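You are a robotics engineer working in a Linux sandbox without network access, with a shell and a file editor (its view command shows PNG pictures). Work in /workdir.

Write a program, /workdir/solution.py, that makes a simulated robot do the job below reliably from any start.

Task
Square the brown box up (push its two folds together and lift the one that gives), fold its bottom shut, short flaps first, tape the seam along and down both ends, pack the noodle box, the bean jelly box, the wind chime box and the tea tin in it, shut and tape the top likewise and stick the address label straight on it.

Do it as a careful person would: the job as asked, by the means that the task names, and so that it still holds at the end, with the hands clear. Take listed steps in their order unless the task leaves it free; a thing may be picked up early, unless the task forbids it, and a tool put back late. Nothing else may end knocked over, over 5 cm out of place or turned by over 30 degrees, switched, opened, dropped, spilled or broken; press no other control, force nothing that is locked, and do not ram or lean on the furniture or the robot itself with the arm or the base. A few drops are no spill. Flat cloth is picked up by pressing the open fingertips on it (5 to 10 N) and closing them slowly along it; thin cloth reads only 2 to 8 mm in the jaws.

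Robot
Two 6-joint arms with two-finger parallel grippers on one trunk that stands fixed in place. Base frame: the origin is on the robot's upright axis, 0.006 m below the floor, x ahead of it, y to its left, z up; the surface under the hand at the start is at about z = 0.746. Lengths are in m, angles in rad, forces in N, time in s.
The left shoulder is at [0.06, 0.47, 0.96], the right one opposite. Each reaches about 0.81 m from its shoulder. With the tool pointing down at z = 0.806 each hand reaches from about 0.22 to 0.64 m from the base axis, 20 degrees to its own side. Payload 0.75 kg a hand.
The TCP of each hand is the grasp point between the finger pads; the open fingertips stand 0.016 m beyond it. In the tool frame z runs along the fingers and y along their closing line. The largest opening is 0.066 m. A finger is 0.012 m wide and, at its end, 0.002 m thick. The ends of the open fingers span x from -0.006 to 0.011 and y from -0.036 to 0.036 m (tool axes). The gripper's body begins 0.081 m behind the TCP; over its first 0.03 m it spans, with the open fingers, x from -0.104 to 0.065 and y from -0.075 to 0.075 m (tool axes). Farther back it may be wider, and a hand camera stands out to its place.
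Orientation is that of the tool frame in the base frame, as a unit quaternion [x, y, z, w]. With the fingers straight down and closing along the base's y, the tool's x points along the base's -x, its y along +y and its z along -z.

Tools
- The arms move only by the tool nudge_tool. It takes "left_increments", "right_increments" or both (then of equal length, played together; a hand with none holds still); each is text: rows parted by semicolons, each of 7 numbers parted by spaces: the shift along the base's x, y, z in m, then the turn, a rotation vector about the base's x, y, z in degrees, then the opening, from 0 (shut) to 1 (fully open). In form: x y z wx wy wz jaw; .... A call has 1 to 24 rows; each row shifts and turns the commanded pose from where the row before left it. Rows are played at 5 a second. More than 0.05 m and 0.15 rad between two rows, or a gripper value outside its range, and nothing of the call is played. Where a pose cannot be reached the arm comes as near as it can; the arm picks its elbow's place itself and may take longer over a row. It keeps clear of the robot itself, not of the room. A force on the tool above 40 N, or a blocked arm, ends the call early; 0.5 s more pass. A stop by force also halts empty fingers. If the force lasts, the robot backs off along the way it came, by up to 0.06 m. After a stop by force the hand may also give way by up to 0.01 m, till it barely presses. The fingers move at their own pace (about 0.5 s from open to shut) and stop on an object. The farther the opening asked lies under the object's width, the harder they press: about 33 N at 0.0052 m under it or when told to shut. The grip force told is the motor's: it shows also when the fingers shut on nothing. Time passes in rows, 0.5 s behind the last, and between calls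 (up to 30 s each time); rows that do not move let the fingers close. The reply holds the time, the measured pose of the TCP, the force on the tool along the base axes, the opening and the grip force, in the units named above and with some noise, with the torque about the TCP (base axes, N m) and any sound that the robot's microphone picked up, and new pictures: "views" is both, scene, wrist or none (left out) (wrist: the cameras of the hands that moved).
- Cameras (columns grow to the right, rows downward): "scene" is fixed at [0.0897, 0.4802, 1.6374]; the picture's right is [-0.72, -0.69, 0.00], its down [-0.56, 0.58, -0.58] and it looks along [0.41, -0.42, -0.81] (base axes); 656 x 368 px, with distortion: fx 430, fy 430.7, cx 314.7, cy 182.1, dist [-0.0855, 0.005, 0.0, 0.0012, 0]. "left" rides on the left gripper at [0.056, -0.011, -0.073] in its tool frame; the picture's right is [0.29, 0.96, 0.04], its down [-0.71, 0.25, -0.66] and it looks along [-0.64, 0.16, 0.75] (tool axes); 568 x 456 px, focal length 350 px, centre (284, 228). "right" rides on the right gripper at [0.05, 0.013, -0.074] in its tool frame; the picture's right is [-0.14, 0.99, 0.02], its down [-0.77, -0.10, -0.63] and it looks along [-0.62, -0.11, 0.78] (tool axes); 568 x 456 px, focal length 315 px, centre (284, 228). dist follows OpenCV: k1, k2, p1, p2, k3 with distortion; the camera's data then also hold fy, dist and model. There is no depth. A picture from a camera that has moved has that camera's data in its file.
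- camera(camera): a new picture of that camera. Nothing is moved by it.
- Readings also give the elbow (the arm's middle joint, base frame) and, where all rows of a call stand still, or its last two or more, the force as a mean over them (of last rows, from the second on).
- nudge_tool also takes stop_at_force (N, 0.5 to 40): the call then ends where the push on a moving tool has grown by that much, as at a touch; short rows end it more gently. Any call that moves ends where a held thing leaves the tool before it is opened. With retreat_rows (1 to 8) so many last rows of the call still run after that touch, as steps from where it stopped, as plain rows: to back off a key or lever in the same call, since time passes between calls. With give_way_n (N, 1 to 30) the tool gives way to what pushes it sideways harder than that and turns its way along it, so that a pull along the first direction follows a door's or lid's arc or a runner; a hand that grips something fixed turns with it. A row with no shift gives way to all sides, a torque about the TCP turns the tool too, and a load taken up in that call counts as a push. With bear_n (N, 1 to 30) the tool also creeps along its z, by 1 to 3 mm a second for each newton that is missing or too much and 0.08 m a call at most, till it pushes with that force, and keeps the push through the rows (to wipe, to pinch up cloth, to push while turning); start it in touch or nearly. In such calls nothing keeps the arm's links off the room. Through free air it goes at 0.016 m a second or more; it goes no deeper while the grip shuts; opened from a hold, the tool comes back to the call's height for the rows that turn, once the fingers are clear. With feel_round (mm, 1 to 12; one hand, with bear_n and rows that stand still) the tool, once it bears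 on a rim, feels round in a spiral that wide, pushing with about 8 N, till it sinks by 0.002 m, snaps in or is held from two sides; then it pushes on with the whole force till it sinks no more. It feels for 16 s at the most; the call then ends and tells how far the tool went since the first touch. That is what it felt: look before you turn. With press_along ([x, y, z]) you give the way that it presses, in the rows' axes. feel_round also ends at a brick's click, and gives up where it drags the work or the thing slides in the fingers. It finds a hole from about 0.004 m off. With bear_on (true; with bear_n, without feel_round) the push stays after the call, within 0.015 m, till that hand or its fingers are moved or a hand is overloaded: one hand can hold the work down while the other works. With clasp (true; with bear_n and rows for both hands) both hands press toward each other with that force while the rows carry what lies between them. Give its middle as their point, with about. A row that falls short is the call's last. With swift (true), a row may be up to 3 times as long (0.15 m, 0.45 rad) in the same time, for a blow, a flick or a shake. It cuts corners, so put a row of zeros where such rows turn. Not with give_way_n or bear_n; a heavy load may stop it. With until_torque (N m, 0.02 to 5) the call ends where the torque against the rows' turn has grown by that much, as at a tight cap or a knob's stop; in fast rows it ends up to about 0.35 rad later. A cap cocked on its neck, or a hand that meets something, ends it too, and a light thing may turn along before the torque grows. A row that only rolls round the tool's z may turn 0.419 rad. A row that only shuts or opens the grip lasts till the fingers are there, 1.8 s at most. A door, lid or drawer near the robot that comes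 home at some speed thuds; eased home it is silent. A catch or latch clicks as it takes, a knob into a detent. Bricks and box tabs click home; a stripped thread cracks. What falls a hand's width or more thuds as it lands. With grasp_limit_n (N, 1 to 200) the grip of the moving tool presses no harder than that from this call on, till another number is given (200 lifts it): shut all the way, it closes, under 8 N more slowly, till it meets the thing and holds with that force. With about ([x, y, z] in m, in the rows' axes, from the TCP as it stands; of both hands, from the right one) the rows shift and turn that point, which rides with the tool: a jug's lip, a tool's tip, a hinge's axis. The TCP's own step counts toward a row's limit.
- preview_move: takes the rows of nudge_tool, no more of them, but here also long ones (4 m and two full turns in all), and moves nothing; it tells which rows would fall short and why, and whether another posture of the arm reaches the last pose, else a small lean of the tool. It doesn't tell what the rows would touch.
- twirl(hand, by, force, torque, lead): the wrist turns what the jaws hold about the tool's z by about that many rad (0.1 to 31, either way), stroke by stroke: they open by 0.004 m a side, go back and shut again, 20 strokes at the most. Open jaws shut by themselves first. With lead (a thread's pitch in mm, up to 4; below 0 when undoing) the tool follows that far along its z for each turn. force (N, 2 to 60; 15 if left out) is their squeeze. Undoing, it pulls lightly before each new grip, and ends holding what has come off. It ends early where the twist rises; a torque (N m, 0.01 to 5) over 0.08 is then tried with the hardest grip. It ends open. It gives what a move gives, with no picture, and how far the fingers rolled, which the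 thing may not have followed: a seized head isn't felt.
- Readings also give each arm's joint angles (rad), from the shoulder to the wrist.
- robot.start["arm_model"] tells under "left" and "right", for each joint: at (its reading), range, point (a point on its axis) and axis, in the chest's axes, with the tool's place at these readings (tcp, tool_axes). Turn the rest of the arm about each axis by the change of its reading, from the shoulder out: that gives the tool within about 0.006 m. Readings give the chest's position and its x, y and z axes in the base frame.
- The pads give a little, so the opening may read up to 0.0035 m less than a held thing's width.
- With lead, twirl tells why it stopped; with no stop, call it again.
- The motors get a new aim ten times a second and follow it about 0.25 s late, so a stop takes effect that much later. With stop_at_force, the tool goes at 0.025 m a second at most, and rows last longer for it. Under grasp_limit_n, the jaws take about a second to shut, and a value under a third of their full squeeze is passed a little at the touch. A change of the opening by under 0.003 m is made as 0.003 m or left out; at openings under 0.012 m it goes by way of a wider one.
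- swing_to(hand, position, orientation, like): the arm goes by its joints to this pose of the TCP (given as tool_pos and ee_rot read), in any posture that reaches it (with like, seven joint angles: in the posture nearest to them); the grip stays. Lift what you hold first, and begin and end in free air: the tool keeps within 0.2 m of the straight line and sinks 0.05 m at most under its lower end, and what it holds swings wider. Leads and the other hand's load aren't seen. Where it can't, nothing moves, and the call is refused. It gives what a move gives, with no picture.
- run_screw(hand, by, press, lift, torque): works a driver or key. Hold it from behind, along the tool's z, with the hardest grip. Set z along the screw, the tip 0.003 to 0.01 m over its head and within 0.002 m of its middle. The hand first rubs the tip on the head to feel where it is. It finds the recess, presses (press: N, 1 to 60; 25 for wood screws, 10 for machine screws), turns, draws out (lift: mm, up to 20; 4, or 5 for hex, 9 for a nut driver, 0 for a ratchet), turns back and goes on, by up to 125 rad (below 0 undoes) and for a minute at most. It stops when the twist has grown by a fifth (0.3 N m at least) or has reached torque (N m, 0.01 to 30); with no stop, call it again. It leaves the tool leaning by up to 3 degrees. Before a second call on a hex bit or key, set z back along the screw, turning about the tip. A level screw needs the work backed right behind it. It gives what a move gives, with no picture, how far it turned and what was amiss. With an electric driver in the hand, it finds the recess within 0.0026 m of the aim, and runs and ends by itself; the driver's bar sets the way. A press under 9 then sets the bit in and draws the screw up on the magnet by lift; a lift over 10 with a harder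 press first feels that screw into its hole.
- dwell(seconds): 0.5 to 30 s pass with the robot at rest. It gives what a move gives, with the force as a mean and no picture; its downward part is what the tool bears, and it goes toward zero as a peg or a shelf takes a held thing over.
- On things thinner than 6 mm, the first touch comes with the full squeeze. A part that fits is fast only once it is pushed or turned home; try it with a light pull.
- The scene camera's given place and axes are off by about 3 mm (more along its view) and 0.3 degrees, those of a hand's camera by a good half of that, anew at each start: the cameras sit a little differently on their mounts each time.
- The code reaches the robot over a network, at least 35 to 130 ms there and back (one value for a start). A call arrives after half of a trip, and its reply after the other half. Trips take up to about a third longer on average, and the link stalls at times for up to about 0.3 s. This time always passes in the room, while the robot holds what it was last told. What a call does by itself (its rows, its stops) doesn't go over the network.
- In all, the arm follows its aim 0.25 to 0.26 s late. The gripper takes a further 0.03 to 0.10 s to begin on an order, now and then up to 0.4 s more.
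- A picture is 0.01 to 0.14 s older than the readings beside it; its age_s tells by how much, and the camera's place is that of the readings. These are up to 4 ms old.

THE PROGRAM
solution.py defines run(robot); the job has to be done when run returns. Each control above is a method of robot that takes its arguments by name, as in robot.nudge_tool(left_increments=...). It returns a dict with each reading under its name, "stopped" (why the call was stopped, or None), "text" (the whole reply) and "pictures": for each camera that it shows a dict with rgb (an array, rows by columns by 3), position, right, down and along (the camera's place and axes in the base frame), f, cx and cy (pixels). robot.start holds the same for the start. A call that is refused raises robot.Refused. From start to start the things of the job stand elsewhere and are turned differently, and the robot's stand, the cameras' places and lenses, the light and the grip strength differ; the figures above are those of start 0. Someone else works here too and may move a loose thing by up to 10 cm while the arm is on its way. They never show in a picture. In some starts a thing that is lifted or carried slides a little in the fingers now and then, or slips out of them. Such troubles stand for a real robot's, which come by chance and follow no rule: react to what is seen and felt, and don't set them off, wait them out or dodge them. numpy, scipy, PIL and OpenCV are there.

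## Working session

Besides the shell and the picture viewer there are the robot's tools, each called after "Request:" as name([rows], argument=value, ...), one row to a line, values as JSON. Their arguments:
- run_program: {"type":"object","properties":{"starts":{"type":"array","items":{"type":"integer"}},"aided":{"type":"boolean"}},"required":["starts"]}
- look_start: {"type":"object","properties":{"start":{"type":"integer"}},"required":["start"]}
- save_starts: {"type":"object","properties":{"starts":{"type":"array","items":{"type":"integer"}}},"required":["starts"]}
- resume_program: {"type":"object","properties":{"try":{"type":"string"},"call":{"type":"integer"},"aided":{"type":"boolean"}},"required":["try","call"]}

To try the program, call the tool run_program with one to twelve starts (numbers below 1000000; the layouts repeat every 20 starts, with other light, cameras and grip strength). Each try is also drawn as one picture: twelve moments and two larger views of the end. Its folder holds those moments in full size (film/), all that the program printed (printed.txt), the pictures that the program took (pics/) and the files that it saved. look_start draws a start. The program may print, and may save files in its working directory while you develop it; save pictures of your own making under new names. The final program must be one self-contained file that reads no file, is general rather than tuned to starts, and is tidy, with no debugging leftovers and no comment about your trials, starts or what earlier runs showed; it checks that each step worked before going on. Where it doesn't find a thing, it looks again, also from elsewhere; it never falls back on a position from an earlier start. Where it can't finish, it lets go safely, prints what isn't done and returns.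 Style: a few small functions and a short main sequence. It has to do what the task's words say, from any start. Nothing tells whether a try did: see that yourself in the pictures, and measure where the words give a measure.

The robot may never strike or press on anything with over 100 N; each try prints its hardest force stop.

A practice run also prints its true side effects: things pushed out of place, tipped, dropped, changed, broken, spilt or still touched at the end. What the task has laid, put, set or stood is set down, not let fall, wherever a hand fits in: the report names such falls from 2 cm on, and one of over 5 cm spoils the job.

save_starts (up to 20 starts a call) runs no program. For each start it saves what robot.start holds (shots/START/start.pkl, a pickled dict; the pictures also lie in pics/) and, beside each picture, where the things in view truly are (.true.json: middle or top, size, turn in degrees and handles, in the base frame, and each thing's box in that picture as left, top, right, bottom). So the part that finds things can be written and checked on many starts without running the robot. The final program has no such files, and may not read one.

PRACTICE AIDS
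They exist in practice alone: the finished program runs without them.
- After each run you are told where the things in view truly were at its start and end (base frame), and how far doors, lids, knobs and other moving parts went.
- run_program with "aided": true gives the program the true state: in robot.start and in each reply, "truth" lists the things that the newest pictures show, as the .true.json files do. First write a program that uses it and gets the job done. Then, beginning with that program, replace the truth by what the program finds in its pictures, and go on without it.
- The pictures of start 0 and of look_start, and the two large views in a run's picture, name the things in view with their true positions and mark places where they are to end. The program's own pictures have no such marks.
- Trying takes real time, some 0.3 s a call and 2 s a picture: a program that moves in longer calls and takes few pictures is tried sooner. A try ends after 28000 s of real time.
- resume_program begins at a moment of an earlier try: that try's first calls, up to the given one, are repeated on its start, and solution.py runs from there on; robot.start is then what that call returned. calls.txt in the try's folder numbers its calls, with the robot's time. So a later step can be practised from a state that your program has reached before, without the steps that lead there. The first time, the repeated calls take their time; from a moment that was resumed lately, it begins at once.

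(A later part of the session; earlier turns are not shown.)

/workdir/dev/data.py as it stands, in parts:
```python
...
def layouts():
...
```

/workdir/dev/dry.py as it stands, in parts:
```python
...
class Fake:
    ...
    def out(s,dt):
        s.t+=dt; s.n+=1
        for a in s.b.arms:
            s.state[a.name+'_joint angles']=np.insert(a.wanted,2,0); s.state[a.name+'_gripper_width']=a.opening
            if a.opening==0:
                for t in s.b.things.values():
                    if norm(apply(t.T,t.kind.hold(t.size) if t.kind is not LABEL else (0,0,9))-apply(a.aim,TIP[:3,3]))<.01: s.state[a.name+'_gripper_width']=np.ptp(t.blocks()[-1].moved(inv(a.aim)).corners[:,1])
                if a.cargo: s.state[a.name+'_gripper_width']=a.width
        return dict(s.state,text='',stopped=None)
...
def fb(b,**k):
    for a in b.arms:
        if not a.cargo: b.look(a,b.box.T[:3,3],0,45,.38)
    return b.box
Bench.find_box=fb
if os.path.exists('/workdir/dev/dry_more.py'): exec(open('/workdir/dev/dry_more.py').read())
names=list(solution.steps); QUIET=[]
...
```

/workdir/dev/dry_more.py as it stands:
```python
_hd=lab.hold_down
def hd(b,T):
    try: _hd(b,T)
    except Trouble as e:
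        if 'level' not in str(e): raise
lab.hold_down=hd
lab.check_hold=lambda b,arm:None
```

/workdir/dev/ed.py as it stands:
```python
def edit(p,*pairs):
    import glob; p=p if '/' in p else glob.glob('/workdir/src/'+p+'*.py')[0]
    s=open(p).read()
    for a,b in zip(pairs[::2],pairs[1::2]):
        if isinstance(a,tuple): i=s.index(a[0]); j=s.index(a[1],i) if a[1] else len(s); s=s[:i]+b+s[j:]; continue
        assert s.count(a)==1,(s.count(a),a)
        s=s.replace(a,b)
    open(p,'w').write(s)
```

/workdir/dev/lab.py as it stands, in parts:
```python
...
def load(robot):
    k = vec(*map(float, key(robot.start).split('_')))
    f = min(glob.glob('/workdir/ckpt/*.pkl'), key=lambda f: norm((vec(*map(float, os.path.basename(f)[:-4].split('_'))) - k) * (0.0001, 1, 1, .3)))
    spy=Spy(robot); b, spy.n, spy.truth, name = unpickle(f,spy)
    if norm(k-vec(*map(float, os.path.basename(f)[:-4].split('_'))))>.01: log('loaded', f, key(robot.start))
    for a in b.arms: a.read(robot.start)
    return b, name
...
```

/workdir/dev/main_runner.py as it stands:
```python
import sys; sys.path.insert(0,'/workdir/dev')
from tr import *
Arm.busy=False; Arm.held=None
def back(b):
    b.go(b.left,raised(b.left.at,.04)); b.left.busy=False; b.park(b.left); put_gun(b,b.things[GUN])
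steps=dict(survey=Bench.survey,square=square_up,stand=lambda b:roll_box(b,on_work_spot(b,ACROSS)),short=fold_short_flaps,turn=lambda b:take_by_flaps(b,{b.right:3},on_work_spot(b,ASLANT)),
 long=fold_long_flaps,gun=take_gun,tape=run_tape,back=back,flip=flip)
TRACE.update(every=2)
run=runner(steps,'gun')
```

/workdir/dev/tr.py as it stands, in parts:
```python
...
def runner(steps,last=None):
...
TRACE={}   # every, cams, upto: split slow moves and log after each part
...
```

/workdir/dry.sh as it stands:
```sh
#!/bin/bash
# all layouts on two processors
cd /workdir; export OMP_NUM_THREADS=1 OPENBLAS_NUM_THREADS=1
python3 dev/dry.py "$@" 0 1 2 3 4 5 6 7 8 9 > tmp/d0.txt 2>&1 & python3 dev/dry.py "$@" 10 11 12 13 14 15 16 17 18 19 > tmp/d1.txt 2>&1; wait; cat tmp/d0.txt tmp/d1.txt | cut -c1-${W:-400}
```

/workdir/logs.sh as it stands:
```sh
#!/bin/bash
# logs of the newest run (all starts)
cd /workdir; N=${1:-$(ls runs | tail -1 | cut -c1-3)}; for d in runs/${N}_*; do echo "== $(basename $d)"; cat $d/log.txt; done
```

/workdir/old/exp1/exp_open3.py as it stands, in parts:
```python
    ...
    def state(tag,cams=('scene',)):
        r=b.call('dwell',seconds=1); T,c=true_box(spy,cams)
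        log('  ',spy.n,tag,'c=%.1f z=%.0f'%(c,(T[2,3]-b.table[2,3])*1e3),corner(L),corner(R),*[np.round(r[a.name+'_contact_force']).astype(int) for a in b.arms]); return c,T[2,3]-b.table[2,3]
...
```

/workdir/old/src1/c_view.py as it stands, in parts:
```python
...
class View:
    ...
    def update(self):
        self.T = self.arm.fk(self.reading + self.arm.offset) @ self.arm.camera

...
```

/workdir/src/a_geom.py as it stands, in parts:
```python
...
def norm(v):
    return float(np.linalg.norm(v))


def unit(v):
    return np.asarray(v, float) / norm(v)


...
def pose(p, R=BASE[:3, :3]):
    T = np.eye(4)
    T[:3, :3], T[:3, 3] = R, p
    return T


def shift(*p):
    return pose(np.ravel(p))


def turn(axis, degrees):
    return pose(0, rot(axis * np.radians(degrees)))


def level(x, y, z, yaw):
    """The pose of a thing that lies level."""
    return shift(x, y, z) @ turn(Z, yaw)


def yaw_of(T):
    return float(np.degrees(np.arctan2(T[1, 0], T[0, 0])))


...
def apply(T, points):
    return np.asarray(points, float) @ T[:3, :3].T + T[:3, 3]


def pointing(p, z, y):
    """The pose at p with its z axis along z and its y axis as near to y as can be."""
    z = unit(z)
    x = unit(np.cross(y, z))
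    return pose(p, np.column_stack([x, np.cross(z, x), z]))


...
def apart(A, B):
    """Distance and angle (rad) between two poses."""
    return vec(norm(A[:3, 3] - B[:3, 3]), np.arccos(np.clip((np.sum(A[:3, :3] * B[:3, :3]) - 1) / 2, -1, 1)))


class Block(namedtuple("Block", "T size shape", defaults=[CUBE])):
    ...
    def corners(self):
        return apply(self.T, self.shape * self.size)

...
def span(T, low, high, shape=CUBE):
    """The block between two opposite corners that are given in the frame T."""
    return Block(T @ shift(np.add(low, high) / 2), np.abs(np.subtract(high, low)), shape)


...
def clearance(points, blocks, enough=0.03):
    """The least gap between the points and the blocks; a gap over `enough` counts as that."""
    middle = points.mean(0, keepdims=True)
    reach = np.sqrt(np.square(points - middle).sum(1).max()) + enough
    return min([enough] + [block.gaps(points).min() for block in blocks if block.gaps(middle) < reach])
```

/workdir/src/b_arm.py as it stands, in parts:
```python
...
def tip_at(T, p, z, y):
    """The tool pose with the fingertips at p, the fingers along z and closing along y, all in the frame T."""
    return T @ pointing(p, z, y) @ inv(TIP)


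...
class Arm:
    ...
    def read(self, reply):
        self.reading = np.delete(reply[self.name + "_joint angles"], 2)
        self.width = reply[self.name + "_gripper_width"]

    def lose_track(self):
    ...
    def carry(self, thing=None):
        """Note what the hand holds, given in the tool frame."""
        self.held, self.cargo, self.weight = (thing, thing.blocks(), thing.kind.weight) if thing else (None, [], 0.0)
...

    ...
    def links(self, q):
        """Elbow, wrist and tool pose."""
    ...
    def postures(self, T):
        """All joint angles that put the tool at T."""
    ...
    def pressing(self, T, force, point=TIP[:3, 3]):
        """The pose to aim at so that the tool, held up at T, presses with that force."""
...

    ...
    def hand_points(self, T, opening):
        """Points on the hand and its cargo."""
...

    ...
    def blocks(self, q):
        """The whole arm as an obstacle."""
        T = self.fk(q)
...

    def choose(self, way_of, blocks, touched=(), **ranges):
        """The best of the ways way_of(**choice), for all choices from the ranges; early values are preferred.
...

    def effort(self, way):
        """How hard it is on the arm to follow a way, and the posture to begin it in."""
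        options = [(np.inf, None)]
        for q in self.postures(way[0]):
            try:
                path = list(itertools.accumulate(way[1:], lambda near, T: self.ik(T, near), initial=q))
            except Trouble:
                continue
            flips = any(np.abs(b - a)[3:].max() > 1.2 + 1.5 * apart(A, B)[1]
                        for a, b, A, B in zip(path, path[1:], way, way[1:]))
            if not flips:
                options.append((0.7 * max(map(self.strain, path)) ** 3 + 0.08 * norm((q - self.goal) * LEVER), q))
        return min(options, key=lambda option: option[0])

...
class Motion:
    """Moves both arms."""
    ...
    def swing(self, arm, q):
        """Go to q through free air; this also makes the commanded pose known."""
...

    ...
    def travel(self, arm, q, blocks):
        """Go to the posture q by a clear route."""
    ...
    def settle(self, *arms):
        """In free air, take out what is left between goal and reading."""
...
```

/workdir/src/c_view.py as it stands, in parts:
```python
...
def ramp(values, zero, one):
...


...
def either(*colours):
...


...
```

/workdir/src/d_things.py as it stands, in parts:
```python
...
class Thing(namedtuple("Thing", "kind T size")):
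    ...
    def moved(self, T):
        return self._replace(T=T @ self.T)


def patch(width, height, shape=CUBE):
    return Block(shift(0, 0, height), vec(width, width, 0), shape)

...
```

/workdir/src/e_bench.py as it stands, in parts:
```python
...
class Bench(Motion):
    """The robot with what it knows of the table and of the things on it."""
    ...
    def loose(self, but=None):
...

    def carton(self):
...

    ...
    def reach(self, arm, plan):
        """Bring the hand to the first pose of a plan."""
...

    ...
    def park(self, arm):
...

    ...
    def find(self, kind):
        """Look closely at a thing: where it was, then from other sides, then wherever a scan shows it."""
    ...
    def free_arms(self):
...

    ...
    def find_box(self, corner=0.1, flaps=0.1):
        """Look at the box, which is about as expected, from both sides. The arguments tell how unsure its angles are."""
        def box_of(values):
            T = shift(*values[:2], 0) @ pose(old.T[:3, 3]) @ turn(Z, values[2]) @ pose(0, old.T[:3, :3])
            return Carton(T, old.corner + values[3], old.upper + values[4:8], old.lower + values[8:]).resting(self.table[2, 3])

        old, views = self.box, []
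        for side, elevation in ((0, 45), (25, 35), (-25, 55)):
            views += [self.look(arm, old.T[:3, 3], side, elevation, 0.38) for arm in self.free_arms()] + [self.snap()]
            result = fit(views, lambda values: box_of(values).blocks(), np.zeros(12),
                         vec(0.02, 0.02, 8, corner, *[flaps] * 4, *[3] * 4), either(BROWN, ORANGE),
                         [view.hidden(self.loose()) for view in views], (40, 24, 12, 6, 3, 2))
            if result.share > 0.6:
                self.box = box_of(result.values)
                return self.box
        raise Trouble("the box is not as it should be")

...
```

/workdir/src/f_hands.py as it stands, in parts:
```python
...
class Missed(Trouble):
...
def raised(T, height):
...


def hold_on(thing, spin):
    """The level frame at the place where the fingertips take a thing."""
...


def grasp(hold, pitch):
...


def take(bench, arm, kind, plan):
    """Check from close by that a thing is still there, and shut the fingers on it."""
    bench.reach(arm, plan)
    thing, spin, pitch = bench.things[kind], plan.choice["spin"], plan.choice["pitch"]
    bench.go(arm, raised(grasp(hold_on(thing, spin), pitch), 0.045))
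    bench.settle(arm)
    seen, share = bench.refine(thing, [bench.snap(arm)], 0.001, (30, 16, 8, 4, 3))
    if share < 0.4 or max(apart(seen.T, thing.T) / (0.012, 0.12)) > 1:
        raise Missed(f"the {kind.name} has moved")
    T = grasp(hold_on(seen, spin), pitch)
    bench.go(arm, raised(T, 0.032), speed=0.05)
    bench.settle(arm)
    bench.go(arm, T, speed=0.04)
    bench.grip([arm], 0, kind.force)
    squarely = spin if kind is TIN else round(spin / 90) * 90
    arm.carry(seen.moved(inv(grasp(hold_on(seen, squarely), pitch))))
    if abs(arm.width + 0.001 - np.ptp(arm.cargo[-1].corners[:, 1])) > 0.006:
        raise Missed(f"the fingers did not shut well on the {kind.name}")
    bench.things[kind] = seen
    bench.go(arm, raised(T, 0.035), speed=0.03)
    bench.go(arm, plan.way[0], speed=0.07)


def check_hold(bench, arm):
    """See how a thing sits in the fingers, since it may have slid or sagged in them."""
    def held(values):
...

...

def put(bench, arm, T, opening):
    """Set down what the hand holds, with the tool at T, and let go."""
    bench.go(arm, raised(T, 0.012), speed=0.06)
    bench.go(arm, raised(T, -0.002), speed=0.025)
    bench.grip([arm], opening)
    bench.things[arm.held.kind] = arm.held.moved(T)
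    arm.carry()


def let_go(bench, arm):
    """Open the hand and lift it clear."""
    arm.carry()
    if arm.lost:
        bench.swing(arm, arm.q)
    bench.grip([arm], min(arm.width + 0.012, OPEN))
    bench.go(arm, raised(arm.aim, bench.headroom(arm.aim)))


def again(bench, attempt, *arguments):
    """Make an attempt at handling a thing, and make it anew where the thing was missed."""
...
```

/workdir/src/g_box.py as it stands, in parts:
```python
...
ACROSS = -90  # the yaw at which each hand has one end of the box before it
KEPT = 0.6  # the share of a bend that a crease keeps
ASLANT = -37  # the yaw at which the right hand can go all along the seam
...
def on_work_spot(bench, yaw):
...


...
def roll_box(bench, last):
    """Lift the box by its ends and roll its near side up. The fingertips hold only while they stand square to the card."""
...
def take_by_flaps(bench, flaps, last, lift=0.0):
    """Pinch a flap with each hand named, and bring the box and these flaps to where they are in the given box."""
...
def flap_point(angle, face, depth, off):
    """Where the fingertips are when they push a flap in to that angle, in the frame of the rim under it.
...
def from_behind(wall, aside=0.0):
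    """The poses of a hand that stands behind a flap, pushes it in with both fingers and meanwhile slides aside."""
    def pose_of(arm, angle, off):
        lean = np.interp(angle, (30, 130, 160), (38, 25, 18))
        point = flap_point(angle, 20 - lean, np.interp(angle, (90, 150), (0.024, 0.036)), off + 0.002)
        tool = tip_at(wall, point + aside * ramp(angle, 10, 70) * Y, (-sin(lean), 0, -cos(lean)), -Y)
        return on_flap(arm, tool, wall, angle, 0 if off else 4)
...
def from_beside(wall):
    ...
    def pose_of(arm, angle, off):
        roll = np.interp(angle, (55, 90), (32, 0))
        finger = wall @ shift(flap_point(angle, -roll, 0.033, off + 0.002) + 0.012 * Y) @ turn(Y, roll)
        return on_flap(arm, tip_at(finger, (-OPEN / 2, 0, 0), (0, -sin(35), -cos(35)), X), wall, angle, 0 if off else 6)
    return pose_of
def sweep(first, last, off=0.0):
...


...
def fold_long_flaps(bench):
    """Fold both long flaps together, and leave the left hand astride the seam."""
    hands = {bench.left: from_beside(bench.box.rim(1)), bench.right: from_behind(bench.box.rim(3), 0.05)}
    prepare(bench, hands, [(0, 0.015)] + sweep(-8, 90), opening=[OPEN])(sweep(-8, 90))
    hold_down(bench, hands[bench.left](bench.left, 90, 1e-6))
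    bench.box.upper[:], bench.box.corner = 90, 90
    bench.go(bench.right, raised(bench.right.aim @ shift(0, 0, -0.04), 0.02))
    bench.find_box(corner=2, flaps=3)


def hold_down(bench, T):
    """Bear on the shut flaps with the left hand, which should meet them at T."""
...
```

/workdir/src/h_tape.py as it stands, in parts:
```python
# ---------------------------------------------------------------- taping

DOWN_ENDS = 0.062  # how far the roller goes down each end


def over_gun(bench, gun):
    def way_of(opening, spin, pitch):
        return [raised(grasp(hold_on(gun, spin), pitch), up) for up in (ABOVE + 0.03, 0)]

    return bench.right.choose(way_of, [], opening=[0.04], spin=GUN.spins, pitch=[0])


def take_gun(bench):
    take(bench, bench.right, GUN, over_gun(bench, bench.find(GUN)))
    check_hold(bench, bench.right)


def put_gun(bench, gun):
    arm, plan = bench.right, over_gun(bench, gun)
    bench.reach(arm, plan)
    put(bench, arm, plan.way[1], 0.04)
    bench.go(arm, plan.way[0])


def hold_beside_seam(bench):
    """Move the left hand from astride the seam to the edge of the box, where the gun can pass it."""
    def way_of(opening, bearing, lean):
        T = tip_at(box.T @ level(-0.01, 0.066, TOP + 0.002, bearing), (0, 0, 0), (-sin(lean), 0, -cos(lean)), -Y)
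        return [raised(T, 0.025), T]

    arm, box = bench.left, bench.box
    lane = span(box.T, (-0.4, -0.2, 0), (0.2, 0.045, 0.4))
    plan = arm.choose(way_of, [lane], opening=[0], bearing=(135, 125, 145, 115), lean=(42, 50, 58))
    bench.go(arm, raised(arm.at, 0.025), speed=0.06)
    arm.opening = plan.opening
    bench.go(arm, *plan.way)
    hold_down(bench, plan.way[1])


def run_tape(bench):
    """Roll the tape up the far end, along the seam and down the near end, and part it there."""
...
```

View /workdir/tmp/a.png

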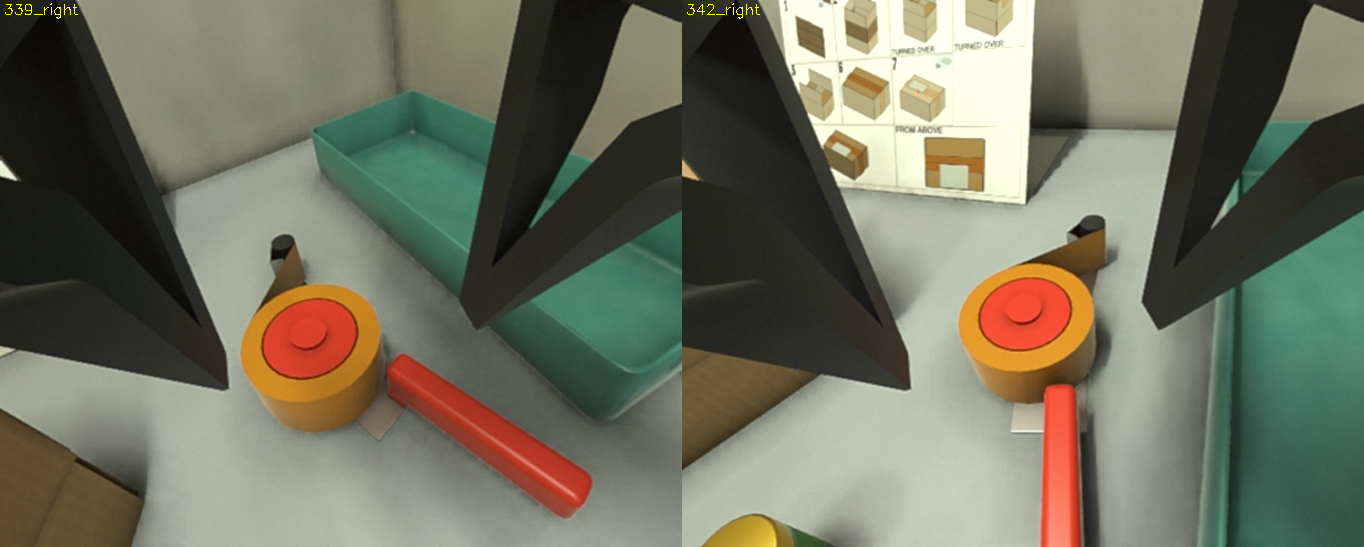

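```bash
cd /workdir && cat > /tmp/e.py <<'E'
import sys; sys.path.insert(0,'/workdir/dev')
from ed import edit
edit('b','''        self.width = reply[self.name + "_gripper_width"]
''','''        self.width, self.squeeze = reply[self.name + "_gripper_width"], reply[self.name + "_grasp_force"]
''')
edit('e','if result.share > 0.6:','if result.share > 0.7:')
edit('f','''    bench.go(arm, raised(T, 0.035), speed=0.03)
    bench.go(arm, plan.way[0], speed=0.07)
''','','''    take(bench, arm, kind, plan)
''','''    take(bench, arm, kind, plan)
    bench.go(arm, raised(arm.aim, 0.035), plan.way[0], speed=0.05)
''')
edit('g','flap_point(angle, -roll, 0.033, off + 0.002)','flap_point(angle, -roll, 0.023, off + 0.002)',
 'tip_at(finger, (-OPEN / 2, 0, 0)','tip_at(finger, (-ASTRIDE / 2, 0, 0)',
 "[(0, 0.015)] + sweep(-8, 90), opening=[OPEN])(sweep(-8, 90))","[(0, 0.012)] + sweep(-8, 90), opening=[ASTRIDE])(sweep(-8, 90))",
 "from_behind(bench.box.rim(3), 0.05)","from_behind(bench.box.rim(3), 0.04)",
 "KEPT = 0.6","ASTRIDE = 0.046  # the opening of a hand that holds both long flaps down\nKEPT = 0.6")
open('/workdir/src/h_tape.py','w').write('''# ---------------------------------------------------------------- taping

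DOWN_ENDS = 0.056  # how far the roller goes down each end


def way_to_lift(bench, gun):
    """The way down to the gun's handle and up again. The gun is first tilted on the table, or it would sag in the fingers."""
    def way_of(opening, spin, pitch, side):
        way = []
        for roll in (0, 15, 30, 45, 58):
            edge = gun.T @ shift(0, 0.06 * side, 0)
            tilted = gun.moved(edge @ turn(X, -roll * side) @ inv(edge))
            lowest = min(block.corners[:, 2].min() for block in tilted.blocks())
            way.append(raised(grasp(hold_on(tilted, spin), pitch), gun.T[2, 3] - lowest))
        return [raised(way[0], ABOVE)] + way + [raised(way[-1], 0.2)]

    return bench.right.choose(way_of, bench.loose(GUN) + bench.carton(), opening=[0.04], spin=GUN.spins, pitch=[0], side=(-1, 1))


def held_out(q):
    """The posture near q with the hand held level, in which the gun cannot sag either."""
    return vec(q[0], -0.2, 1.7, q[3], -0.3, q[5])


def take_gun(bench):
    arm, plan = bench.right, way_to_lift(bench, bench.find(GUN))
    take(bench, arm, GUN, plan)
    bench.go(arm, *plan.way[2:], speed=0.06)
    bench.swing(arm, held_out(arm.goal))
    check_hold(bench, arm)


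def put_gun(bench, gun):
    arm, plan = bench.right, way_to_lift(bench, gun)
    q = arm.follow(plan.way, plan.q)[-1]
    bench.reach(arm, plan._replace(q=held_out(q)))
    bench.swing(arm, q)
    bench.go(arm, *(raised(T, 0.004) for T in plan.way[:0:-1]), plan.way[1], speed=0.06)
    release(bench, arm, plan.opening)
    bench.go(arm, plan.way[0])


def hold_beside_seam(bench):
    """Move the left hand from astride the seam to the edge of the box, where the gun can pass it."""
    def way_of(opening, bearing, lean):
        T = tip_at(box.T @ level(-0.01, 0.066, TOP + 0.002, bearing), (0, 0, 0), (-sin(lean), 0, -cos(lean)), -Y)
        return [raised(T, 0.025), T]

    arm, box = bench.left, bench.box
    lane = span(box.T, (-0.4, -0.2, 0), (0.2, 0.045, 0.4))
    plan = arm.choose(way_of, [lane], opening=[0], bearing=(135, 125, 145, 115), lean=(42, 50, 58))
    bench.go(arm, raised(arm.at, 0.025), speed=0.06)
    arm.opening = plan.opening
    bench.go(arm, *plan.way)
    hold_down(bench, plan.way[1])


def rolling(arm, roller, force):
    """The aim for the hand that presses the gun's roller on at that pose. The handle then pries the jaws a little apart."""
    T = roller @ inv(arm.held.T @ ROLLER.T)
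    grip = (T @ TIP)[:3, 3]
    torque = (np.cross(roller[:3, 3] - grip, force) + np.cross((T @ arm.cargo[0].T)[:3, 3] - grip, 0.8 * arm.weight * Z)) @ T[:3, 2]
    twists = np.arange(26)
    twist = np.interp(abs(torque), arm.squeeze * (0.025 + 0.022 * sin(twists)) / cos(twists) ** 2, twists) * np.sign(torque)
    T = T @ TIP @ turn(Z, twist) @ inv(TIP)
    return arm.pressing(T, force, (inv(T) @ roller)[:3, 3])


def run_tape(bench):
    """Roll the tape up the far end, along the seam and down the near end, and part it there."""
    def on_box(x, z, side, lean, force, gap=0.0):
        outward = vec(cos(side), 0, sin(side))
        roller = box.T @ pointing(vec(x, 0, z) + (ROLLER.size[0] / 2 + gap) * outward, -Y, X) @ turn(Z, lean)
        return rolling(arm, roller, -force * box.T[:3, :3] @ outward)

    arm, box, low = bench.right, bench.box, TOP - DOWN_ENDS
    up = [(END, low, 0, -35, 0, 0.003), (END, low, 0, -35, 4.5), (END, TOP - 0.03, 0, -35, 4.5), (END, TOP - 0.005, 0, -35, 4.5),
          (END, TOP - 0.003, 0, -35, 2), (END, TOP, 45, -35, 2), (END - 0.005, TOP, 90, -35, 2), (END - 0.005, TOP, 90, -30, 5),
          (0.075, TOP, 90, -10, 7)]
    along = [(0.03, TOP, 90, 8, 7), (-0.03, TOP, 90, 20, 7), (0.005 - END, TOP, 90, 50, 6), (0.002 - END, TOP, 90, 55, 1),
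             (-END, TOP, 135, 58, 0), (-END, TOP - 0.006, 180, 60, 0), (-END, TOP - 0.006, 180, 60, 4.5),
             (-END, TOP - 0.03, 180, 60, 4.5), (-END, low, 180, 60, 4.5), (-END, low, 180, 60, 0)]
    off = [(-END, low, 180, 60, 0, 0.02), (-END, TOP + 0.07, 180, 30, 0, 0.05)]
    bench.grip([arm], 0, 24)
    plan = arm.choose(lambda opening: [on_box(*stage) for stage in [(END, TOP + 0.05, 0, -35, 0, 0.04)] + up + along + off],
                      [], opening=[0])
    bench.reach(arm, plan)
    check_hold(bench, arm)
    bench.go(arm, on_box(END, low, 0, -35, 0, 0.02))
    bench.settle(arm)
    bench.go(arm, *(on_box(*stage) for stage in up), speed=0.03)
    hold_beside_seam(bench)
    bench.go(arm, *(on_box(*stage) for stage in along), speed=0.03)
    bench.go(arm, *(on_box(*stage) for stage in off), speed=0.06)
    bench.grip([arm], 0)

''')
edit('b','''    def effort(self, way):''','''    def follow(self, way, q):
        """The postures along a way that is begun in the posture q."""
        return list(itertools.accumulate(way[1:], lambda near, T: self.ik(T, near), initial=q))

    def effort(self, way):''','path = list(itertools.accumulate(way[1:], lambda near, T: self.ik(T, near), initial=q))','path = self.follow(way, q)')
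edit('f',('def put(bench','def let_go'),'''def release(bench, arm, opening):
    bench.grip([arm], opening)
    bench.things[arm.held.kind] = arm.held.moved(arm.aim).lying(bench.table[2, 3])
    arm.carry()


def put(bench, arm, T, opening):
    """Set down what the hand holds, with the tool at T, and let go."""
    bench.go(arm, raised(T, 0.012), speed=0.06)
    bench.go(arm, raised(T, -0.002), speed=0.025)
    release(bench, arm, opening)


''')
edit('d','''        return self._replace(T=T @ self.T)
''','''        return self._replace(T=T @ self.T)

    def lying(self, height):
        return self._replace(T=level(*self.T[:2, 3], height, yaw_of(self.T)))
''')
edit('/workdir/dev/dry.py',"np.ptp(t.blocks()[-1].moved(inv(a.aim)).corners[:,1])","t.blocks()[-1].size[1]","s.state[a.name+'_gripper_width']=a.opening\n","s.state[a.name+'_gripper_width']=a.opening; s.state[a.name+'_grasp_force']=22\n")
E
python3 /tmp/e.py; cp dev/main_runner.py solution.py; ./dry.sh long:back
```

```text
0 t=210 cpu=2 [long] | [tape]
1 t=104 cpu=2 [long] | plan right inf | FAIL [gun] the right hand has no room or no reach @take_gun>take>reach
2 t=106 cpu=2 [long] | plan right inf | FAIL [gun] the right hand has no room or no reach @take_gun>take>reach
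3 t=102 cpu=2 [long] | plan right inf | FAIL [gun] the right hand has no room or no reach @take_gun>take>reach
4 t=205 cpu=2 [long] | [gun] | plan right 0.83 open=0.04 spin=180 pitc=0 side=-1 (strain 1.04@6/7 d=0.560 q=[-0.2  0.7  1.   0.8  2.1  2.5]; gap 1@2) | [tape] | plan right 0.63 open=0 (strain 0.94@0/22 d=0.528 q=[ 0.2  0.6  1.2 -1.3 -0.8  1.8]; gap 30@0) | [back] | plan right 1.83 open=0.04 spin=180 pitc=0 side=-1 (strain 1.36@6/7 d=0.560 q=[-0.2  0.7  1.   0.8  2.1  2.5]; gap -21@1)
5 t=99 cpu=1 [long] | plan right inf | FAIL [gun] the right hand has no room or no reach @take_gun>take>reach
6 t=241 cpu=3 [long] | [tape]
7 t=205 cpu=2 [long] | [tape] | [back] | plan right 1.79 open=0.04 spin=180 pitc=0 side=1 (strain 0.95@1/7 d=0.337 q=[ 0.1  0.4  2.2  0.   0.6 -3. ]; gap -21@2)
8 t=210 cpu=2 [long] | [tape]
9 t=208 cpu=2 [long] | [tape]
10 t=244 cpu=3 [long] | [tape]
11 t=208 cpu=2 [long] | [tape]
12 t=203 cpu=2 [long] | [tape] | plan right 0.52 open=0 (strain 0.87@0/22 d=0.523 q=[ 0.2  0.6  1.3 -1.3 -0.8  1.8]; gap 30@0) | [back] | plan right 0.47 open=0.04 spin=185 pitc=0 side=-1 (strain 0.79@6/7 d=0.517 q=[-0.4  0.5  1.3  0.8  1.9  2.5]; gap -21@1)
13 t=103 cpu=2 [long] | plan right inf | FAIL [gun] the right hand has no room or no reach @take_gun>take>reach
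14 t=190 cpu=6 [long] | [tape] | plan right 1.04 open=0 (strain 1.12@0/22 d=0.542 q=[ 0.2  0.7  1.1 -1.3 -0.8  1.9]; gap 30@0) | plan right 1.08 open=0.04 spin=180 pitc=0 side=-1 (strain 1.13@6/7 d=0.542 q=[-0.4  0.7  1.1  0.9  1.9  2.6]; gap -21@1) | FAIL [back] there is no clear way for the right arm @put_gun>reach>travel>route
15 t=205 cpu=2 [long] | [tape]
16 t=214 cpu=2 [long] | [tape] | plan right 0.66 open=0 (strain 0.95@0/22 d=0.529 q=[ 0.2  0.6  1.2 -1.3 -0.8  1.8]; gap 30@0) | [back] | plan right 0.57 open=0.04 spin=185 pitc=0 side=-1 (strain 0.86@6/7 d=0.523 q=[-0.4  0.6  1.3  0.8  1.9  2.5]; gap -21@1)
17 t=104 cpu=2 [long] | plan right inf | FAIL [gun] the right hand has no room or no reach @take_gun>take>reach
18 t=191 cpu=2 [long] | [gun] | plan right 0.71 open=0.04 spin=180 pitc=0 side=-1 (strain 0.99@6/7 d=0.574 q=[-0.3  0.8  0.8  0.8  2.1  2.6]; gap 1@2) | [tape] | plan right 1.02 open=0 (strain 1.11@0/22 d=0.541 q=[ 0.2  0.7  1.1 -1.3 -0.8  1.9]; gap 30@0) | plan right 2.70 open=0.04 spin=180 pitc=0 side=-1 (strain 1.55@6/7 d=0.574 q=[-0.3  0.8  0.8  0.8  2.1  2.6]; gap -21@1) | FAIL [back] the rig
19 t=206 cpu=2 [long] | [tape]
```

```bash
cd /workdir && cat > /tmp/k.py <<'E'
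import sys; sys.path.insert(0,'/workdir/dev')
from data import *
R=Arm('right',pickle.load(open('/workdir/shots/0/start.pkl','rb')))
JOINT_LOW[5]=-4; JOINT_HIGH[5]=4
for s,T in layouts():
    if 'red tape gun' not in T: continue
    t=T['red tape gun']; gun=Thing(GUN,level(*t['centre'][:2],.74,t['yaw']),vec())
    o=[n for n in('tea tin','wind chime box') if T[n]['centre'][1]<0][0]
    out=f"{s} {t['centre'][:2]} {t['yaw']} {o[:3]} at {(apply(inv(gun.T),T[o]['centre'])[:2]*1e3).round()}"
    for side,roll,up in((1,0,0),(1,55,0),(1,55,.15),(-1,55,0)):
        edge=gun.T@shift(0,.06*side,0); g=gun.moved(edge@turn(X,-roll*side)@inv(edge)); P=[q for q in R.postures(raised(grasp(hold_on(g,180),0),up)) if q[4]>0]
        out+=f" | {P[0][3:].round(1)} {norm(R.links(P[0])[1]-R.shoulder):.2f}" if P else ' | -'
    print(out)
E
python3 /tmp/k.py
```

```text
1 [0.56, -0.364] 47.0 tea at [-17. 162.] | [0.  1.  2.5] 0.49 | [-1.3  1.  -2.4] 0.39 | [-1.1  1.1 -2.8] 0.41 | -
2 [0.506, -0.442] -29.0 tea at [-272.   48.] | [ 0.   0.8 -2.6] 0.41 | [-0.6  2.  -2.2] 0.57 | - | [1.3 1.  2.1] 0.34
3 [0.57, -0.398] 30.0 win at [-143.  148.] | [0.  1.  2.7] 0.49 | [-1.1  1.2 -2.4] 0.44 | [-1.   1.4 -2.8] 0.46 | -
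4 [0.482, -0.352] 36.0 tea at [-69. 172.] | [0.  0.8 2.7] 0.41 | [-1.1  1.2 -2.2] 0.38 | [-1.   1.4 -2.6] 0.40 | [0.6 1.7 2.2] 0.54
5 [0.5, -0.366] 49.0 tea at [-124.  185.] | [0.  0.8 2.4] 0.43 | [-1.4  1.  -2.2] 0.34 | [-1.1  1.1 -2.7] 0.36 | -
7 [0.432, -0.417] -4.0 tea at [-168.   67.] | [ 0.   0.6 -3. ] 0.34 | [-0.7  1.5 -2.1] 0.44 | [-0.7  1.8 -2.4] 0.46 | [0.9 1.2 2.1] 0.37
10 [0.447, -0.401] 8.0 tea at [-104.   87.] | [0.  0.7 3.1] 0.36 | [-0.8  1.4 -2.2] 0.42 | [-0.8  1.7 -2.4] 0.44 | [0.8 1.4 2.1] 0.42
13 [0.5, -0.375] -21.0 tea at [-202.   12.] | [ 0.   0.8 -2.5] 0.41 | [-0.6  2.  -2.2] 0.57 | - | [1.3 1.  2.1] 0.34
17 [0.541, -0.457] 28.0 tea at [-14. 280.] | [0.  0.9 2.6] 0.46 | [-1.2  1.1 -2.3] 0.40 | [-1.   1.3 -2.7] 0.42 | -
18 [0.53, -0.387] 25.0 win at [-118.  149.] | [0.  0.9 2.8] 0.45 | [-1.   1.3 -2.3] 0.43 | [-0.9  1.5 -2.7] 0.45 | [0.7 1.8 2.3] 0.55
```

```bash
cd /workdir && cat > /tmp/e.py <<'E'
import sys; sys.path.insert(0,'/workdir/dev')
from ed import edit
edit('h',('def way_to_lift','def hold_beside_seam'),'''def way_to_lift(bench, gun):
    """The way down to the gun's handle and up again. Held flat, the gun would sag in the fingers, so its nose trails on the table."""
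    def way_of(opening, spin, pitch):
        way = []
        for tilt in (0, 12, 24, 36, 48):
            move = nose @ turn(np.cross(Z, outward), tilt) @ inv(nose)
            lowest = min(block.corners[:, 2].min() for block in gun.moved(move).blocks())
            T = raised(move @ grasp(hold_on(gun, spin), pitch), gun.T[2, 3] - lowest)
            way.append(shift(-outward * max(norm(apply(T, -HAND * Z) - arm.shoulder) - 0.45, 0) * ramp(tilt, 0, 30)) @ T)
        return [raised(way[0], ABOVE)] + way + [raised(way[-1], 0.05)]

    arm, nose = bench.right, pose((gun.T @ ROLLER.T)[:3, 3])
    outward = unit((hold_on(gun, 0)[:3, 3] - arm.shoulder) * (1, 1, 0))
    return arm.choose(way_of, bench.loose(GUN), opening=[0.04], spin=GUN.spins, pitch=[0])


def held_out(q, bend):
    """A posture in which the hand points level and the gun cannot sag, with the wrist rolled as in q."""
    return vec(0.3, -0.1, 1.6, -1.4, bend, q[5])


def take_gun(bench):
    arm, plan = bench.right, way_to_lift(bench, bench.find(GUN))
    take(bench, arm, GUN, plan)
    bench.go(arm, *plan.way[2:], speed=0.06)
    for bend in (1.6, -0.6):
        bench.swing(arm, held_out(arm.goal, bend))
    check_hold(bench, arm)


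def put_gun(bench, gun):
    arm, plan = bench.right, way_to_lift(bench, gun)
    q = arm.follow(plan.way, plan.q)[-1]
    bench.reach(arm, plan._replace(q=held_out(q, -0.6), cost=0))
    bench.swing(arm, held_out(q, 1.6))
    bench.swing(arm, q)
    bench.go(arm, *(raised(T, 0.008) for T in plan.way[:0:-1]), plan.way[1], speed=0.06)
    release(bench, arm, plan.opening)
    bench.go(arm, plan.way[0])


''')
E
python3 /tmp/e.py; W=330 ./dry.sh long:back
```

```text
0 t=204 cpu=2 [long] | [tape]
1 t=205 cpu=2 [long] | [tape] | plan right 1.10 open=0 (strain 1.15@0/22 d=0.544 q=[ 0.2  0.6  1.1 -1.4 -0.8  1.9]; gap 30@0)
2 t=213 cpu=2 [long] | [tape]
3 t=208 cpu=2 [long] | [tape]
4 t=201 cpu=2 [long] | [tape] | plan right 0.61 open=0 (strain 0.94@0/22 d=0.528 q=[ 0.2  0.6  1.2 -1.3 -0.8  1.8]; gap 30@0)
5 t=197 cpu=2 [long] | [tape]
6 t=232 cpu=3 [long] | [tape]
7 t=213 cpu=2 [long] | [tape]
8 t=205 cpu=2 [long] | [tape]
9 t=203 cpu=2 [long] | [tape]
10 t=244 cpu=3 [long] | [tape]
11 t=203 cpu=2 [long] | [tape]
12 t=199 cpu=2 [long] | [tape] | plan right 0.49 open=0 (strain 0.87@0/22 d=0.523 q=[ 0.2  0.6  1.3 -1.3 -0.8  1.8]; gap 30@0)
13 t=209 cpu=2 [long] | [tape]
14 t=210 cpu=2 [long] | [tape] | plan right 1.01 open=0 (strain 1.12@0/22 d=0.542 q=[ 0.2  0.7  1.1 -1.3 -0.8  1.9]; gap 30@0)
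15 t=200 cpu=2 [long] | [tape]
16 t=210 cpu=2 [long] | [tape] | plan right 0.64 open=0 (strain 0.95@0/22 d=0.529 q=[ 0.2  0.6  1.2 -1.3 -0.8  1.8]; gap 30@0)
17 t=204 cpu=2 [long] | [tape]
18 t=212 cpu=3 [long] | [tape] | plan right 1.00 open=0 (strain 1.11@0/22 d=0.541 q=[ 0.2  0.7  1.1 -1.3 -0.8  1.9]; gap 30@0)
19 t=201 cpu=2 [long] | [tape]
```

Request:
resume_program(try="079_start19", call=248, aided=true)

```text
start 19: the program ran to its end; ended at 436 s after 60 calls; force stops 0; side effects: gift box back bottom is still touched; gift box front bottom is still touched; gift gun is still touched; picture: runs/084_start19/film.png
truly, at the start (base frame, m): brown box middle [0.409, 0.058, 0.737], turned -84.0 degrees; noodle box middle [0.474, 0.418, 0.751], turned 100.0 degrees; brown box inside top [0.365, 0.054, 0.819], turned -84.0 degrees; bean jelly box middle [0.222, 0.46, 0.75], turned -173.0 degrees; wind chime box middle [0.298, 0.264, 0.762], turned -18.0 degrees; tea tin middle [0.319, -0.286, 0.77], turned -88.0 degrees; address label middle [0.536, 0.302, 0.81], turned -84.0 degrees; brown box back bottom flap middle [0.334, -0.11, 0.746], turned to 0.0 degrees (shut 90.0, open 0.0); brown box front bottom flap middle [0.318, 0.049, 0.737], turned to 0.0 degrees (shut 90.0, open 0.0); brown box back wall middle [0.425, -0.101, 0.746], turned to 178.0 degrees (shut 90.0, open 0.0); brown box left bottom flap middle [0.319, 0.085, 0.744], turned to 0.0 degrees (shut 90.0, open 0.0); brown box left wall middle [0.406, 0.093, 0.744], turned to 2.0 degrees (shut 90.0, open 0.0); brown box back top flap middle [0.516, -0.092, 0.746], turned to 0.0 degrees (shut 90.0, open 0.0); brown box front top flap middle [0.5, 0.067, 0.737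], turned to 0.0 degrees (shut 90.0, open 0.0); brown box left top flap middle [0.493, 0.102, 0.744], turned to 0.0 degrees (shut 90.0, open 0.0); label feeder middle [0.562, 0.304, 0.773], turned -84.0 degrees
truly, at the end (base frame, m): brown box middle [0.375, -0.107, 0.866], turned -33.0 degrees; noodle box middle [0.474, 0.418, 0.751], turned 100.0 degrees; brown box inside top [0.42, -0.039, 0.911], turned -33.0 degrees; bean jelly box middle [0.222, 0.46, 0.75], turned -173.0 degrees; wind chime box middle [0.298, 0.264, 0.762], turned -18.0 degrees; tea tin middle [0.319, -0.286, 0.77], turned -88.0 degrees; address label middle [0.536, 0.302, 0.81], turned -84.0 degrees; brown box back bottom flap middle [0.439, -0.002, 0.917], turned to 90.3 degrees (shut 90.0, open 0.0); brown box left bottom flap middle [0.355, 0.005, 0.913], turned to 90.0 degrees (shut 90.0, open 0.0); red tape gun middle [0.463, -0.552, 1.218], turned 21.0 degrees; brown box front bottom flap middle [0.397, -0.073, 0.917], turned to 90.3 degrees (shut 90.0, open 0.0); brown box back wall middle [0.461, 0.032, 0.867], turned to 88.3 degrees (shut 90.0, open 0.0); brown box right bottom flap middle [0.481, -0.081, 0.913], turned to 90.0 degrees (shut 90.0, open 0.0); brown box right wall middle [0.515, -0.102, 0.866], turned to 91.7 degrees (shut 90.0, open 0.0); brown box front top flap middle [0.377, -0.104, 0.775], turned to 4.5 degrees (shut 90.0, open 0.0); brown box right top flap middle [0.515, -0.102, 0.779], turned to 0.0 degrees (shut 90.0, open 0.0)
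truly, parts that move: brown box back bottom flap turns from 90 (shut) to 0 (open) degrees: 0 at the start, 0 to 90.3 on the way, 90.3 at the end; brown box front bottom flap turns from 90 (shut) to 0 (open) degrees: 0 at the start, 0 to 90.3 on the way, 90.3 at the end; brown box back wall turns from 90 (shut) to 0 (open) degrees: 178 at the start, 87.7 to 178 on the way, 88.3 at the end; brown box left bottom flap turns from 90 (shut) to 0 (open) degrees: 0 at the start, 0 to 90 on the way, 90 at the end; brown box left wall turns from 90 (shut) to 0 (open) degrees: 2 at the start, 2 to 92.3 on the way, 91.7 at the end; brown box back top flap turns from 90 (shut) to 0 (open) degrees: 0 at the start, -3.4 to 1.8 on the way, -3.4 at the end; brown box front top flap turns from 90 (shut) to 0 (open) degrees: 0 at the start, -0.5 to 4.5 on the way, 4.5 at the end; brown box left top flap turns from 90 (shut) to 0 (open) degrees: 0 at the start, 0 to 0 on the way, 0 at the end
```

```bash
cd /workdir && ./logs.sh
```

```text
== 084_start19
  plan left 0.03 open=0.046 
  plan right 0.02 open=0.046 
   2/10 #253 c=88 b[90 7 90 9] t[0 0 0 1] [ 0.414 -0.023  0.867] -36 [0. 0. 1.] l[7 7 0][-10  15  -2] r[-2  1 -1][-11 -14  -4]
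   4/10 #256 c=88 b[90 21 90 29] t[0 0 0 1] [ 0.415 -0.024  0.867] -36 [ 0. -0.  1.] l[13 11  4][-6 17  1] r[-2  1  0][-14 -14  -1]
   6/10 #259 c=92 b[90 46 90 48] t[0 1 0 1] [ 0.423 -0.028  0.867] -35 [ 0. -0.  1.] l[11  7  5][ 0 10  3] r[-2  1  0][-16 -16  -2]
   8/10 #262 c=92 b[90 65 90 65] t[0 1 0 0] [ 0.428 -0.027  0.867] -32 [ 0. -0.  1.] l[12  6 10][-4 16  2] r[-6  6  5][-16 -12   2]
   10/10 #265 c=92 b[90 77 90 86] t[0 2 0 -0] [ 0.431 -0.027  0.867] -32 [-0.  0.  1.] l[21 12 21][-3 26  8] r[-1  0  8][-15 -20   1]
   1/1 #268 c=92 b[90 81 90 90] t[0 2 0 -0] [ 0.431 -0.027  0.867] -32 [-0.  0.  1.] l[22 11 28][ 8 13 14]
  > hold [0.007 0.023 0.007]
  box [83] moved [  3. -18.] 3 c=91 [90 91 90 91] err [ 6. -6.  1.] -0.4 c=92 b[90 90 90 90] t[0 -3 0 4]
CKPT long 084_start19 278 t=396
  locate tape [ 1 -7  0] 0.70 near
  plan right 0.13 open=0.04 spin=185 pitc=0 
  close tape [ 0 -6 -1] [63] change [-1.6  1.3]
   1/1 #293 c=92 b[90 90 90 90] t[0 -3 0 4] [ 0.418 -0.037  0.866] -34 [-0.  0.  1.] r[0 1 1][4 0 5]
   1/1 #296 c=92 b[90 90 90 90] t[0 -3 0 4] [ 0.418 -0.037  0.866] -34 [-0.  0.  1.] r[0 2 2][4 1 6]
   2/5 #300 c=92 b[90 90 90 90] t[0 -3 0 4] [ 0.418 -0.037  0.866] -33 [-0.  0.  1.] r[ 0 -1  0][  5   1 -12]
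   4/5 #303 c=92 b[90 90 90 90] t[0 -3 0 4] [ 0.418 -0.037  0.866] -33 [-0.  0.  1.] r[ 0 -1 -1][ 3  1 -2]
   5/5 #306 c=92 b[90 90 90 90] t[0 -3 0 4] [ 0.418 -0.037  0.866] -33 [-0.  0.  1.] r[-1 -1 -2][ -1   0 -14]
  ! 308 the robot refused a move: it found no way there; nothing moved
FAIL Trouble('the robot refused a move: it found no way there; nothing moved') take_gun:32>swing:285>call:270
```

```bash
cd /workdir && cat > /tmp/e.py <<'E'
import sys; sys.path.insert(0,'/workdir/dev')
from ed import edit
edit('h','bench.swing(arm, held_out(arm.goal, bend))','bench.travel(arm, held_out(arm.goal, bend), [])',
'''    bench.swing(arm, held_out(q, 1.6))
    bench.swing(arm, q)
''','''    for posture in (held_out(q, 1.6), q):
        bench.travel(arm, posture, [])
''')
edit('g','(0, -sin(35), -cos(35)), X)','(0, -1, -1), X)','from_behind(bench.box.rim(3), 0.04)','from_behind(bench.box.rim(3), 0.05)')
open('/workdir/dev/dry_more.py','a').write('''
_play=Motion.play; NEAR={}
def play(m,paths,**k):
    if any(a.busy for a in m.arms) or len(paths)==2 or norm(m.left.aim[:3,3]-m.right.aim[:3,3])<.35:
        n=max(map(len,paths.values()))
        for i in range(0,n,2):
            ql,qr=(paths[a][min(i,len(paths[a])-1)] if a in paths else a.goal for a in m.arms)
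            g=clearance(m.left.hand_points(m.left.fk(ql),m.left.opening),m.right.blocks(qr))
            if g<NEAR.get('g',.018): NEAR.update(g=g,at='>'.join(x.name+':%d'%x.lineno for x in traceback.extract_stack() if '/src/' in x.filename and 'b_arm' not in x.filename)+' %d/%d'%(i,n))
    _play(m,paths,**k)
    if NEAR: OUT.append('HANDS %.0f %s'%(NEAR['g']*1e3,NEAR['at'])); NEAR.clear()
Motion.play=play
''')
edit('/workdir/dev/dry.py','''    for a in b.arms:
        if not a.cargo: b.look''','''    for a in b.free_arms():
        b.look''')
E
python3 /tmp/e.py; python3 dev/dry.py flip 19 7
```

```text
7 t=336 cpu=5 [square] | set aside noodle box | by [-0.018  0.03 ] | [short] | HANDS 17 fold_short_flaps:208>advance:135 10/16 | HANDS 12 fold_short_flaps:210>advance:135 4/13 | [long] | HANDS 1 fold_long_flaps:220>advance:135 10/18 | HANDS 9 fold_long_flaps:221>hold_down:230 0/2 | [tape] | plan left 1.79 open=0.056 slan=75 (strain 0.00@0/17 d=0.323 q=[ 1.5  0.4  2.2  1.  -1.2 -1.7]; gap -1@1) | plan right inf | FAIL [flip] the right hand has no room or no reach @flip>roll_box>prepare>reach
19 t=296 cpu=4 [short] | HANDS 17 fold_short_flaps:208>advance:135 10/16 | HANDS 12 fold_short_flaps:210>advance:135 4/13 | [long] | HANDS 1 fold_long_flaps:220>advance:135 10/18 | HANDS 9 fold_long_flaps:221>hold_down:230 0/2 | [tape] | plan left 0.94 open=0.056 slan=0 (strain 0.36@13/17 d=0.497 q=[ 0.4  1.   1.4 -1.4 -1.4  2.3]; gap 4@15) | plan right inf | FAIL [flip] the right hand has no room or no reach @flip>roll_box>prepare>reach
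```

```bash
cd /workdir && sed -i 's/aside \* ramp(angle, 10, 70)/aside * ramp(angle, 0, 45)/; s/from_behind(bench.box.rim(3), 0.05)/from_behind(bench.box.rim(3), 0.055)/' src/g_box.py && python3 dev/dry.py long:back 19 && cat > solution.py <<'E'
import sys; sys.path.insert(0,'/workdir/dev')
from tr import *
Arm.busy=False; Arm.held=None
def back(b):
    b.go(b.left,raised(b.left.at,.04)); b.left.busy=False; b.park(b.left); put_gun(b,b.things[GUN])
steps=dict(survey=Bench.survey,square=square_up,stand=lambda b:roll_box(b,on_work_spot(b,ACROSS)),short=fold_short_flaps,turn=lambda b:take_by_flaps(b,{b.right:3},on_work_spot(b,ASLANT)),
 long=fold_long_flaps,gun=take_gun,tape=run_tape,back=back,flip=flip)
TRACE.update(every=2)
run=runner(steps,'gun')
E
```

```text
19 t=208 cpu=2 [long] | HANDS 12 fold_long_flaps:220>advance:135 16/18 | HANDS 14 fold_long_flaps:221>hold_down:230 0/2 | [tape]
```

Request:
resume_program(try="079_start19", call=248, aided=true)

```text
start 19: the program ran to its end; ended at 446 s after 63 calls; force stops 0; side effects: gift box back bottom is still touched; gift box front bottom is still touched; gift gun is still touched; picture: runs/085_start19/film.png
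truly, at the start (base frame, m): brown box middle [0.409, 0.058, 0.737], turned -84.0 degrees; noodle box middle [0.474, 0.418, 0.751], turned 100.0 degrees; brown box inside top [0.365, 0.054, 0.819], turned -84.0 degrees; bean jelly box middle [0.222, 0.46, 0.75], turned -173.0 degrees; wind chime box middle [0.298, 0.264, 0.762], turned -18.0 degrees; tea tin middle [0.319, -0.286, 0.77], turned -88.0 degrees; address label middle [0.536, 0.302, 0.81], turned -84.0 degrees; brown box back bottom flap middle [0.334, -0.11, 0.746], turned to 0.0 degrees (shut 90.0, open 0.0); brown box front bottom flap middle [0.318, 0.049, 0.737], turned to 0.0 degrees (shut 90.0, open 0.0); brown box back wall middle [0.425, -0.101, 0.746], turned to 178.0 degrees (shut 90.0, open 0.0); brown box left bottom flap middle [0.319, 0.085, 0.744], turned to 0.0 degrees (shut 90.0, open 0.0); brown box left wall middle [0.406, 0.093, 0.744], turned to 2.0 degrees (shut 90.0, open 0.0); brown box back top flap middle [0.516, -0.092, 0.746], turned to 0.0 degrees (shut 90.0, open 0.0); brown box front top flap middle [0.5, 0.067, 0.737], turned to 0.0 degrees (shut 90.0, open 0.0); brown box left top flap middle [0.493, 0.102, 0.744], turned to 0.0 degrees (shut 90.0, open 0.0); label feeder middle [0.562, 0.304, 0.773], turned -84.0 degrees
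truly, at the end (base frame, m): brown box middle [0.391, -0.112, 0.867], turned -27.0 degrees; noodle box middle [0.474, 0.418, 0.751], turned 100.0 degrees; brown box inside top [0.428, -0.04, 0.911], turned -27.0 degrees; bean jelly box middle [0.222, 0.46, 0.75], turned -173.0 degrees; wind chime box middle [0.298, 0.264, 0.762], turned -18.0 degrees; tea tin middle [0.319, -0.286, 0.77], turned -88.0 degrees; address label middle [0.536, 0.302, 0.81], turned -84.0 degrees; brown box back bottom flap middle [0.441, 0.0, 0.917], turned to 90.3 degrees (shut 90.0, open 0.0); brown box left bottom flap middle [0.358, -0.002, 0.913], turned to 90.0 degrees (shut 90.0, open 0.0); red tape gun middle [0.478, -0.179, 1.293], turned 139.0 degrees; brown box front bottom flap middle [0.409, -0.076, 0.917], turned to 90.3 degrees (shut 90.0, open 0.0); brown box back wall middle [0.46, 0.036, 0.867], turned to 87.7 degrees (shut 90.0, open 0.0); brown box right bottom flap middle [0.492, -0.075, 0.913], turned to 90.0 degrees (shut 90.0, open 0.0); brown box right wall middle [0.529, -0.092, 0.867], turned to 92.3 degrees (shut 90.0, open 0.0); brown box front top flap middle [0.39, -0.113, 0.775], turned to -1.0 degrees (shut 90.0, open 0.0); label feeder middle [0.562, 0.304, 0.773], turned -84.0 degrees
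truly, parts that move: brown box back bottom flap turns from 90 (shut) to 0 (open) degrees: 0 at the start, 0 to 90.3 on the way, 90.3 at the end; brown box front bottom flap turns from 90 (shut) to 0 (open) degrees: 0 at the start, 0 to 90.3 on the way, 90.3 at the end; brown box back wall turns from 90 (shut) to 0 (open) degrees: 178 at the start, 87.7 to 178 on the way, 87.7 at the end; brown box left bottom flap turns from 90 (shut) to 0 (open) degrees: 0 at the start, 0 to 90 on the way, 90 at the end; brown box left wall turns from 90 (shut) to 0 (open) degrees: 2 at the start, 2 to 92.3 on the way, 92.3 at the end; brown box back top flap turns from 90 (shut) to 0 (open) degrees: 0 at the start, 0 to 3.7 on the way, 2.9 at the end; brown box front top flap turns from 90 (shut) to 0 (open) degrees: 0 at the start, -1.9 to 1.4 on the way, -1 at the end; brown box left top flap turns from 90 (shut) to 0 (open) degrees: 0 at the start, 0 to 0 on the way, 0 at the end
```

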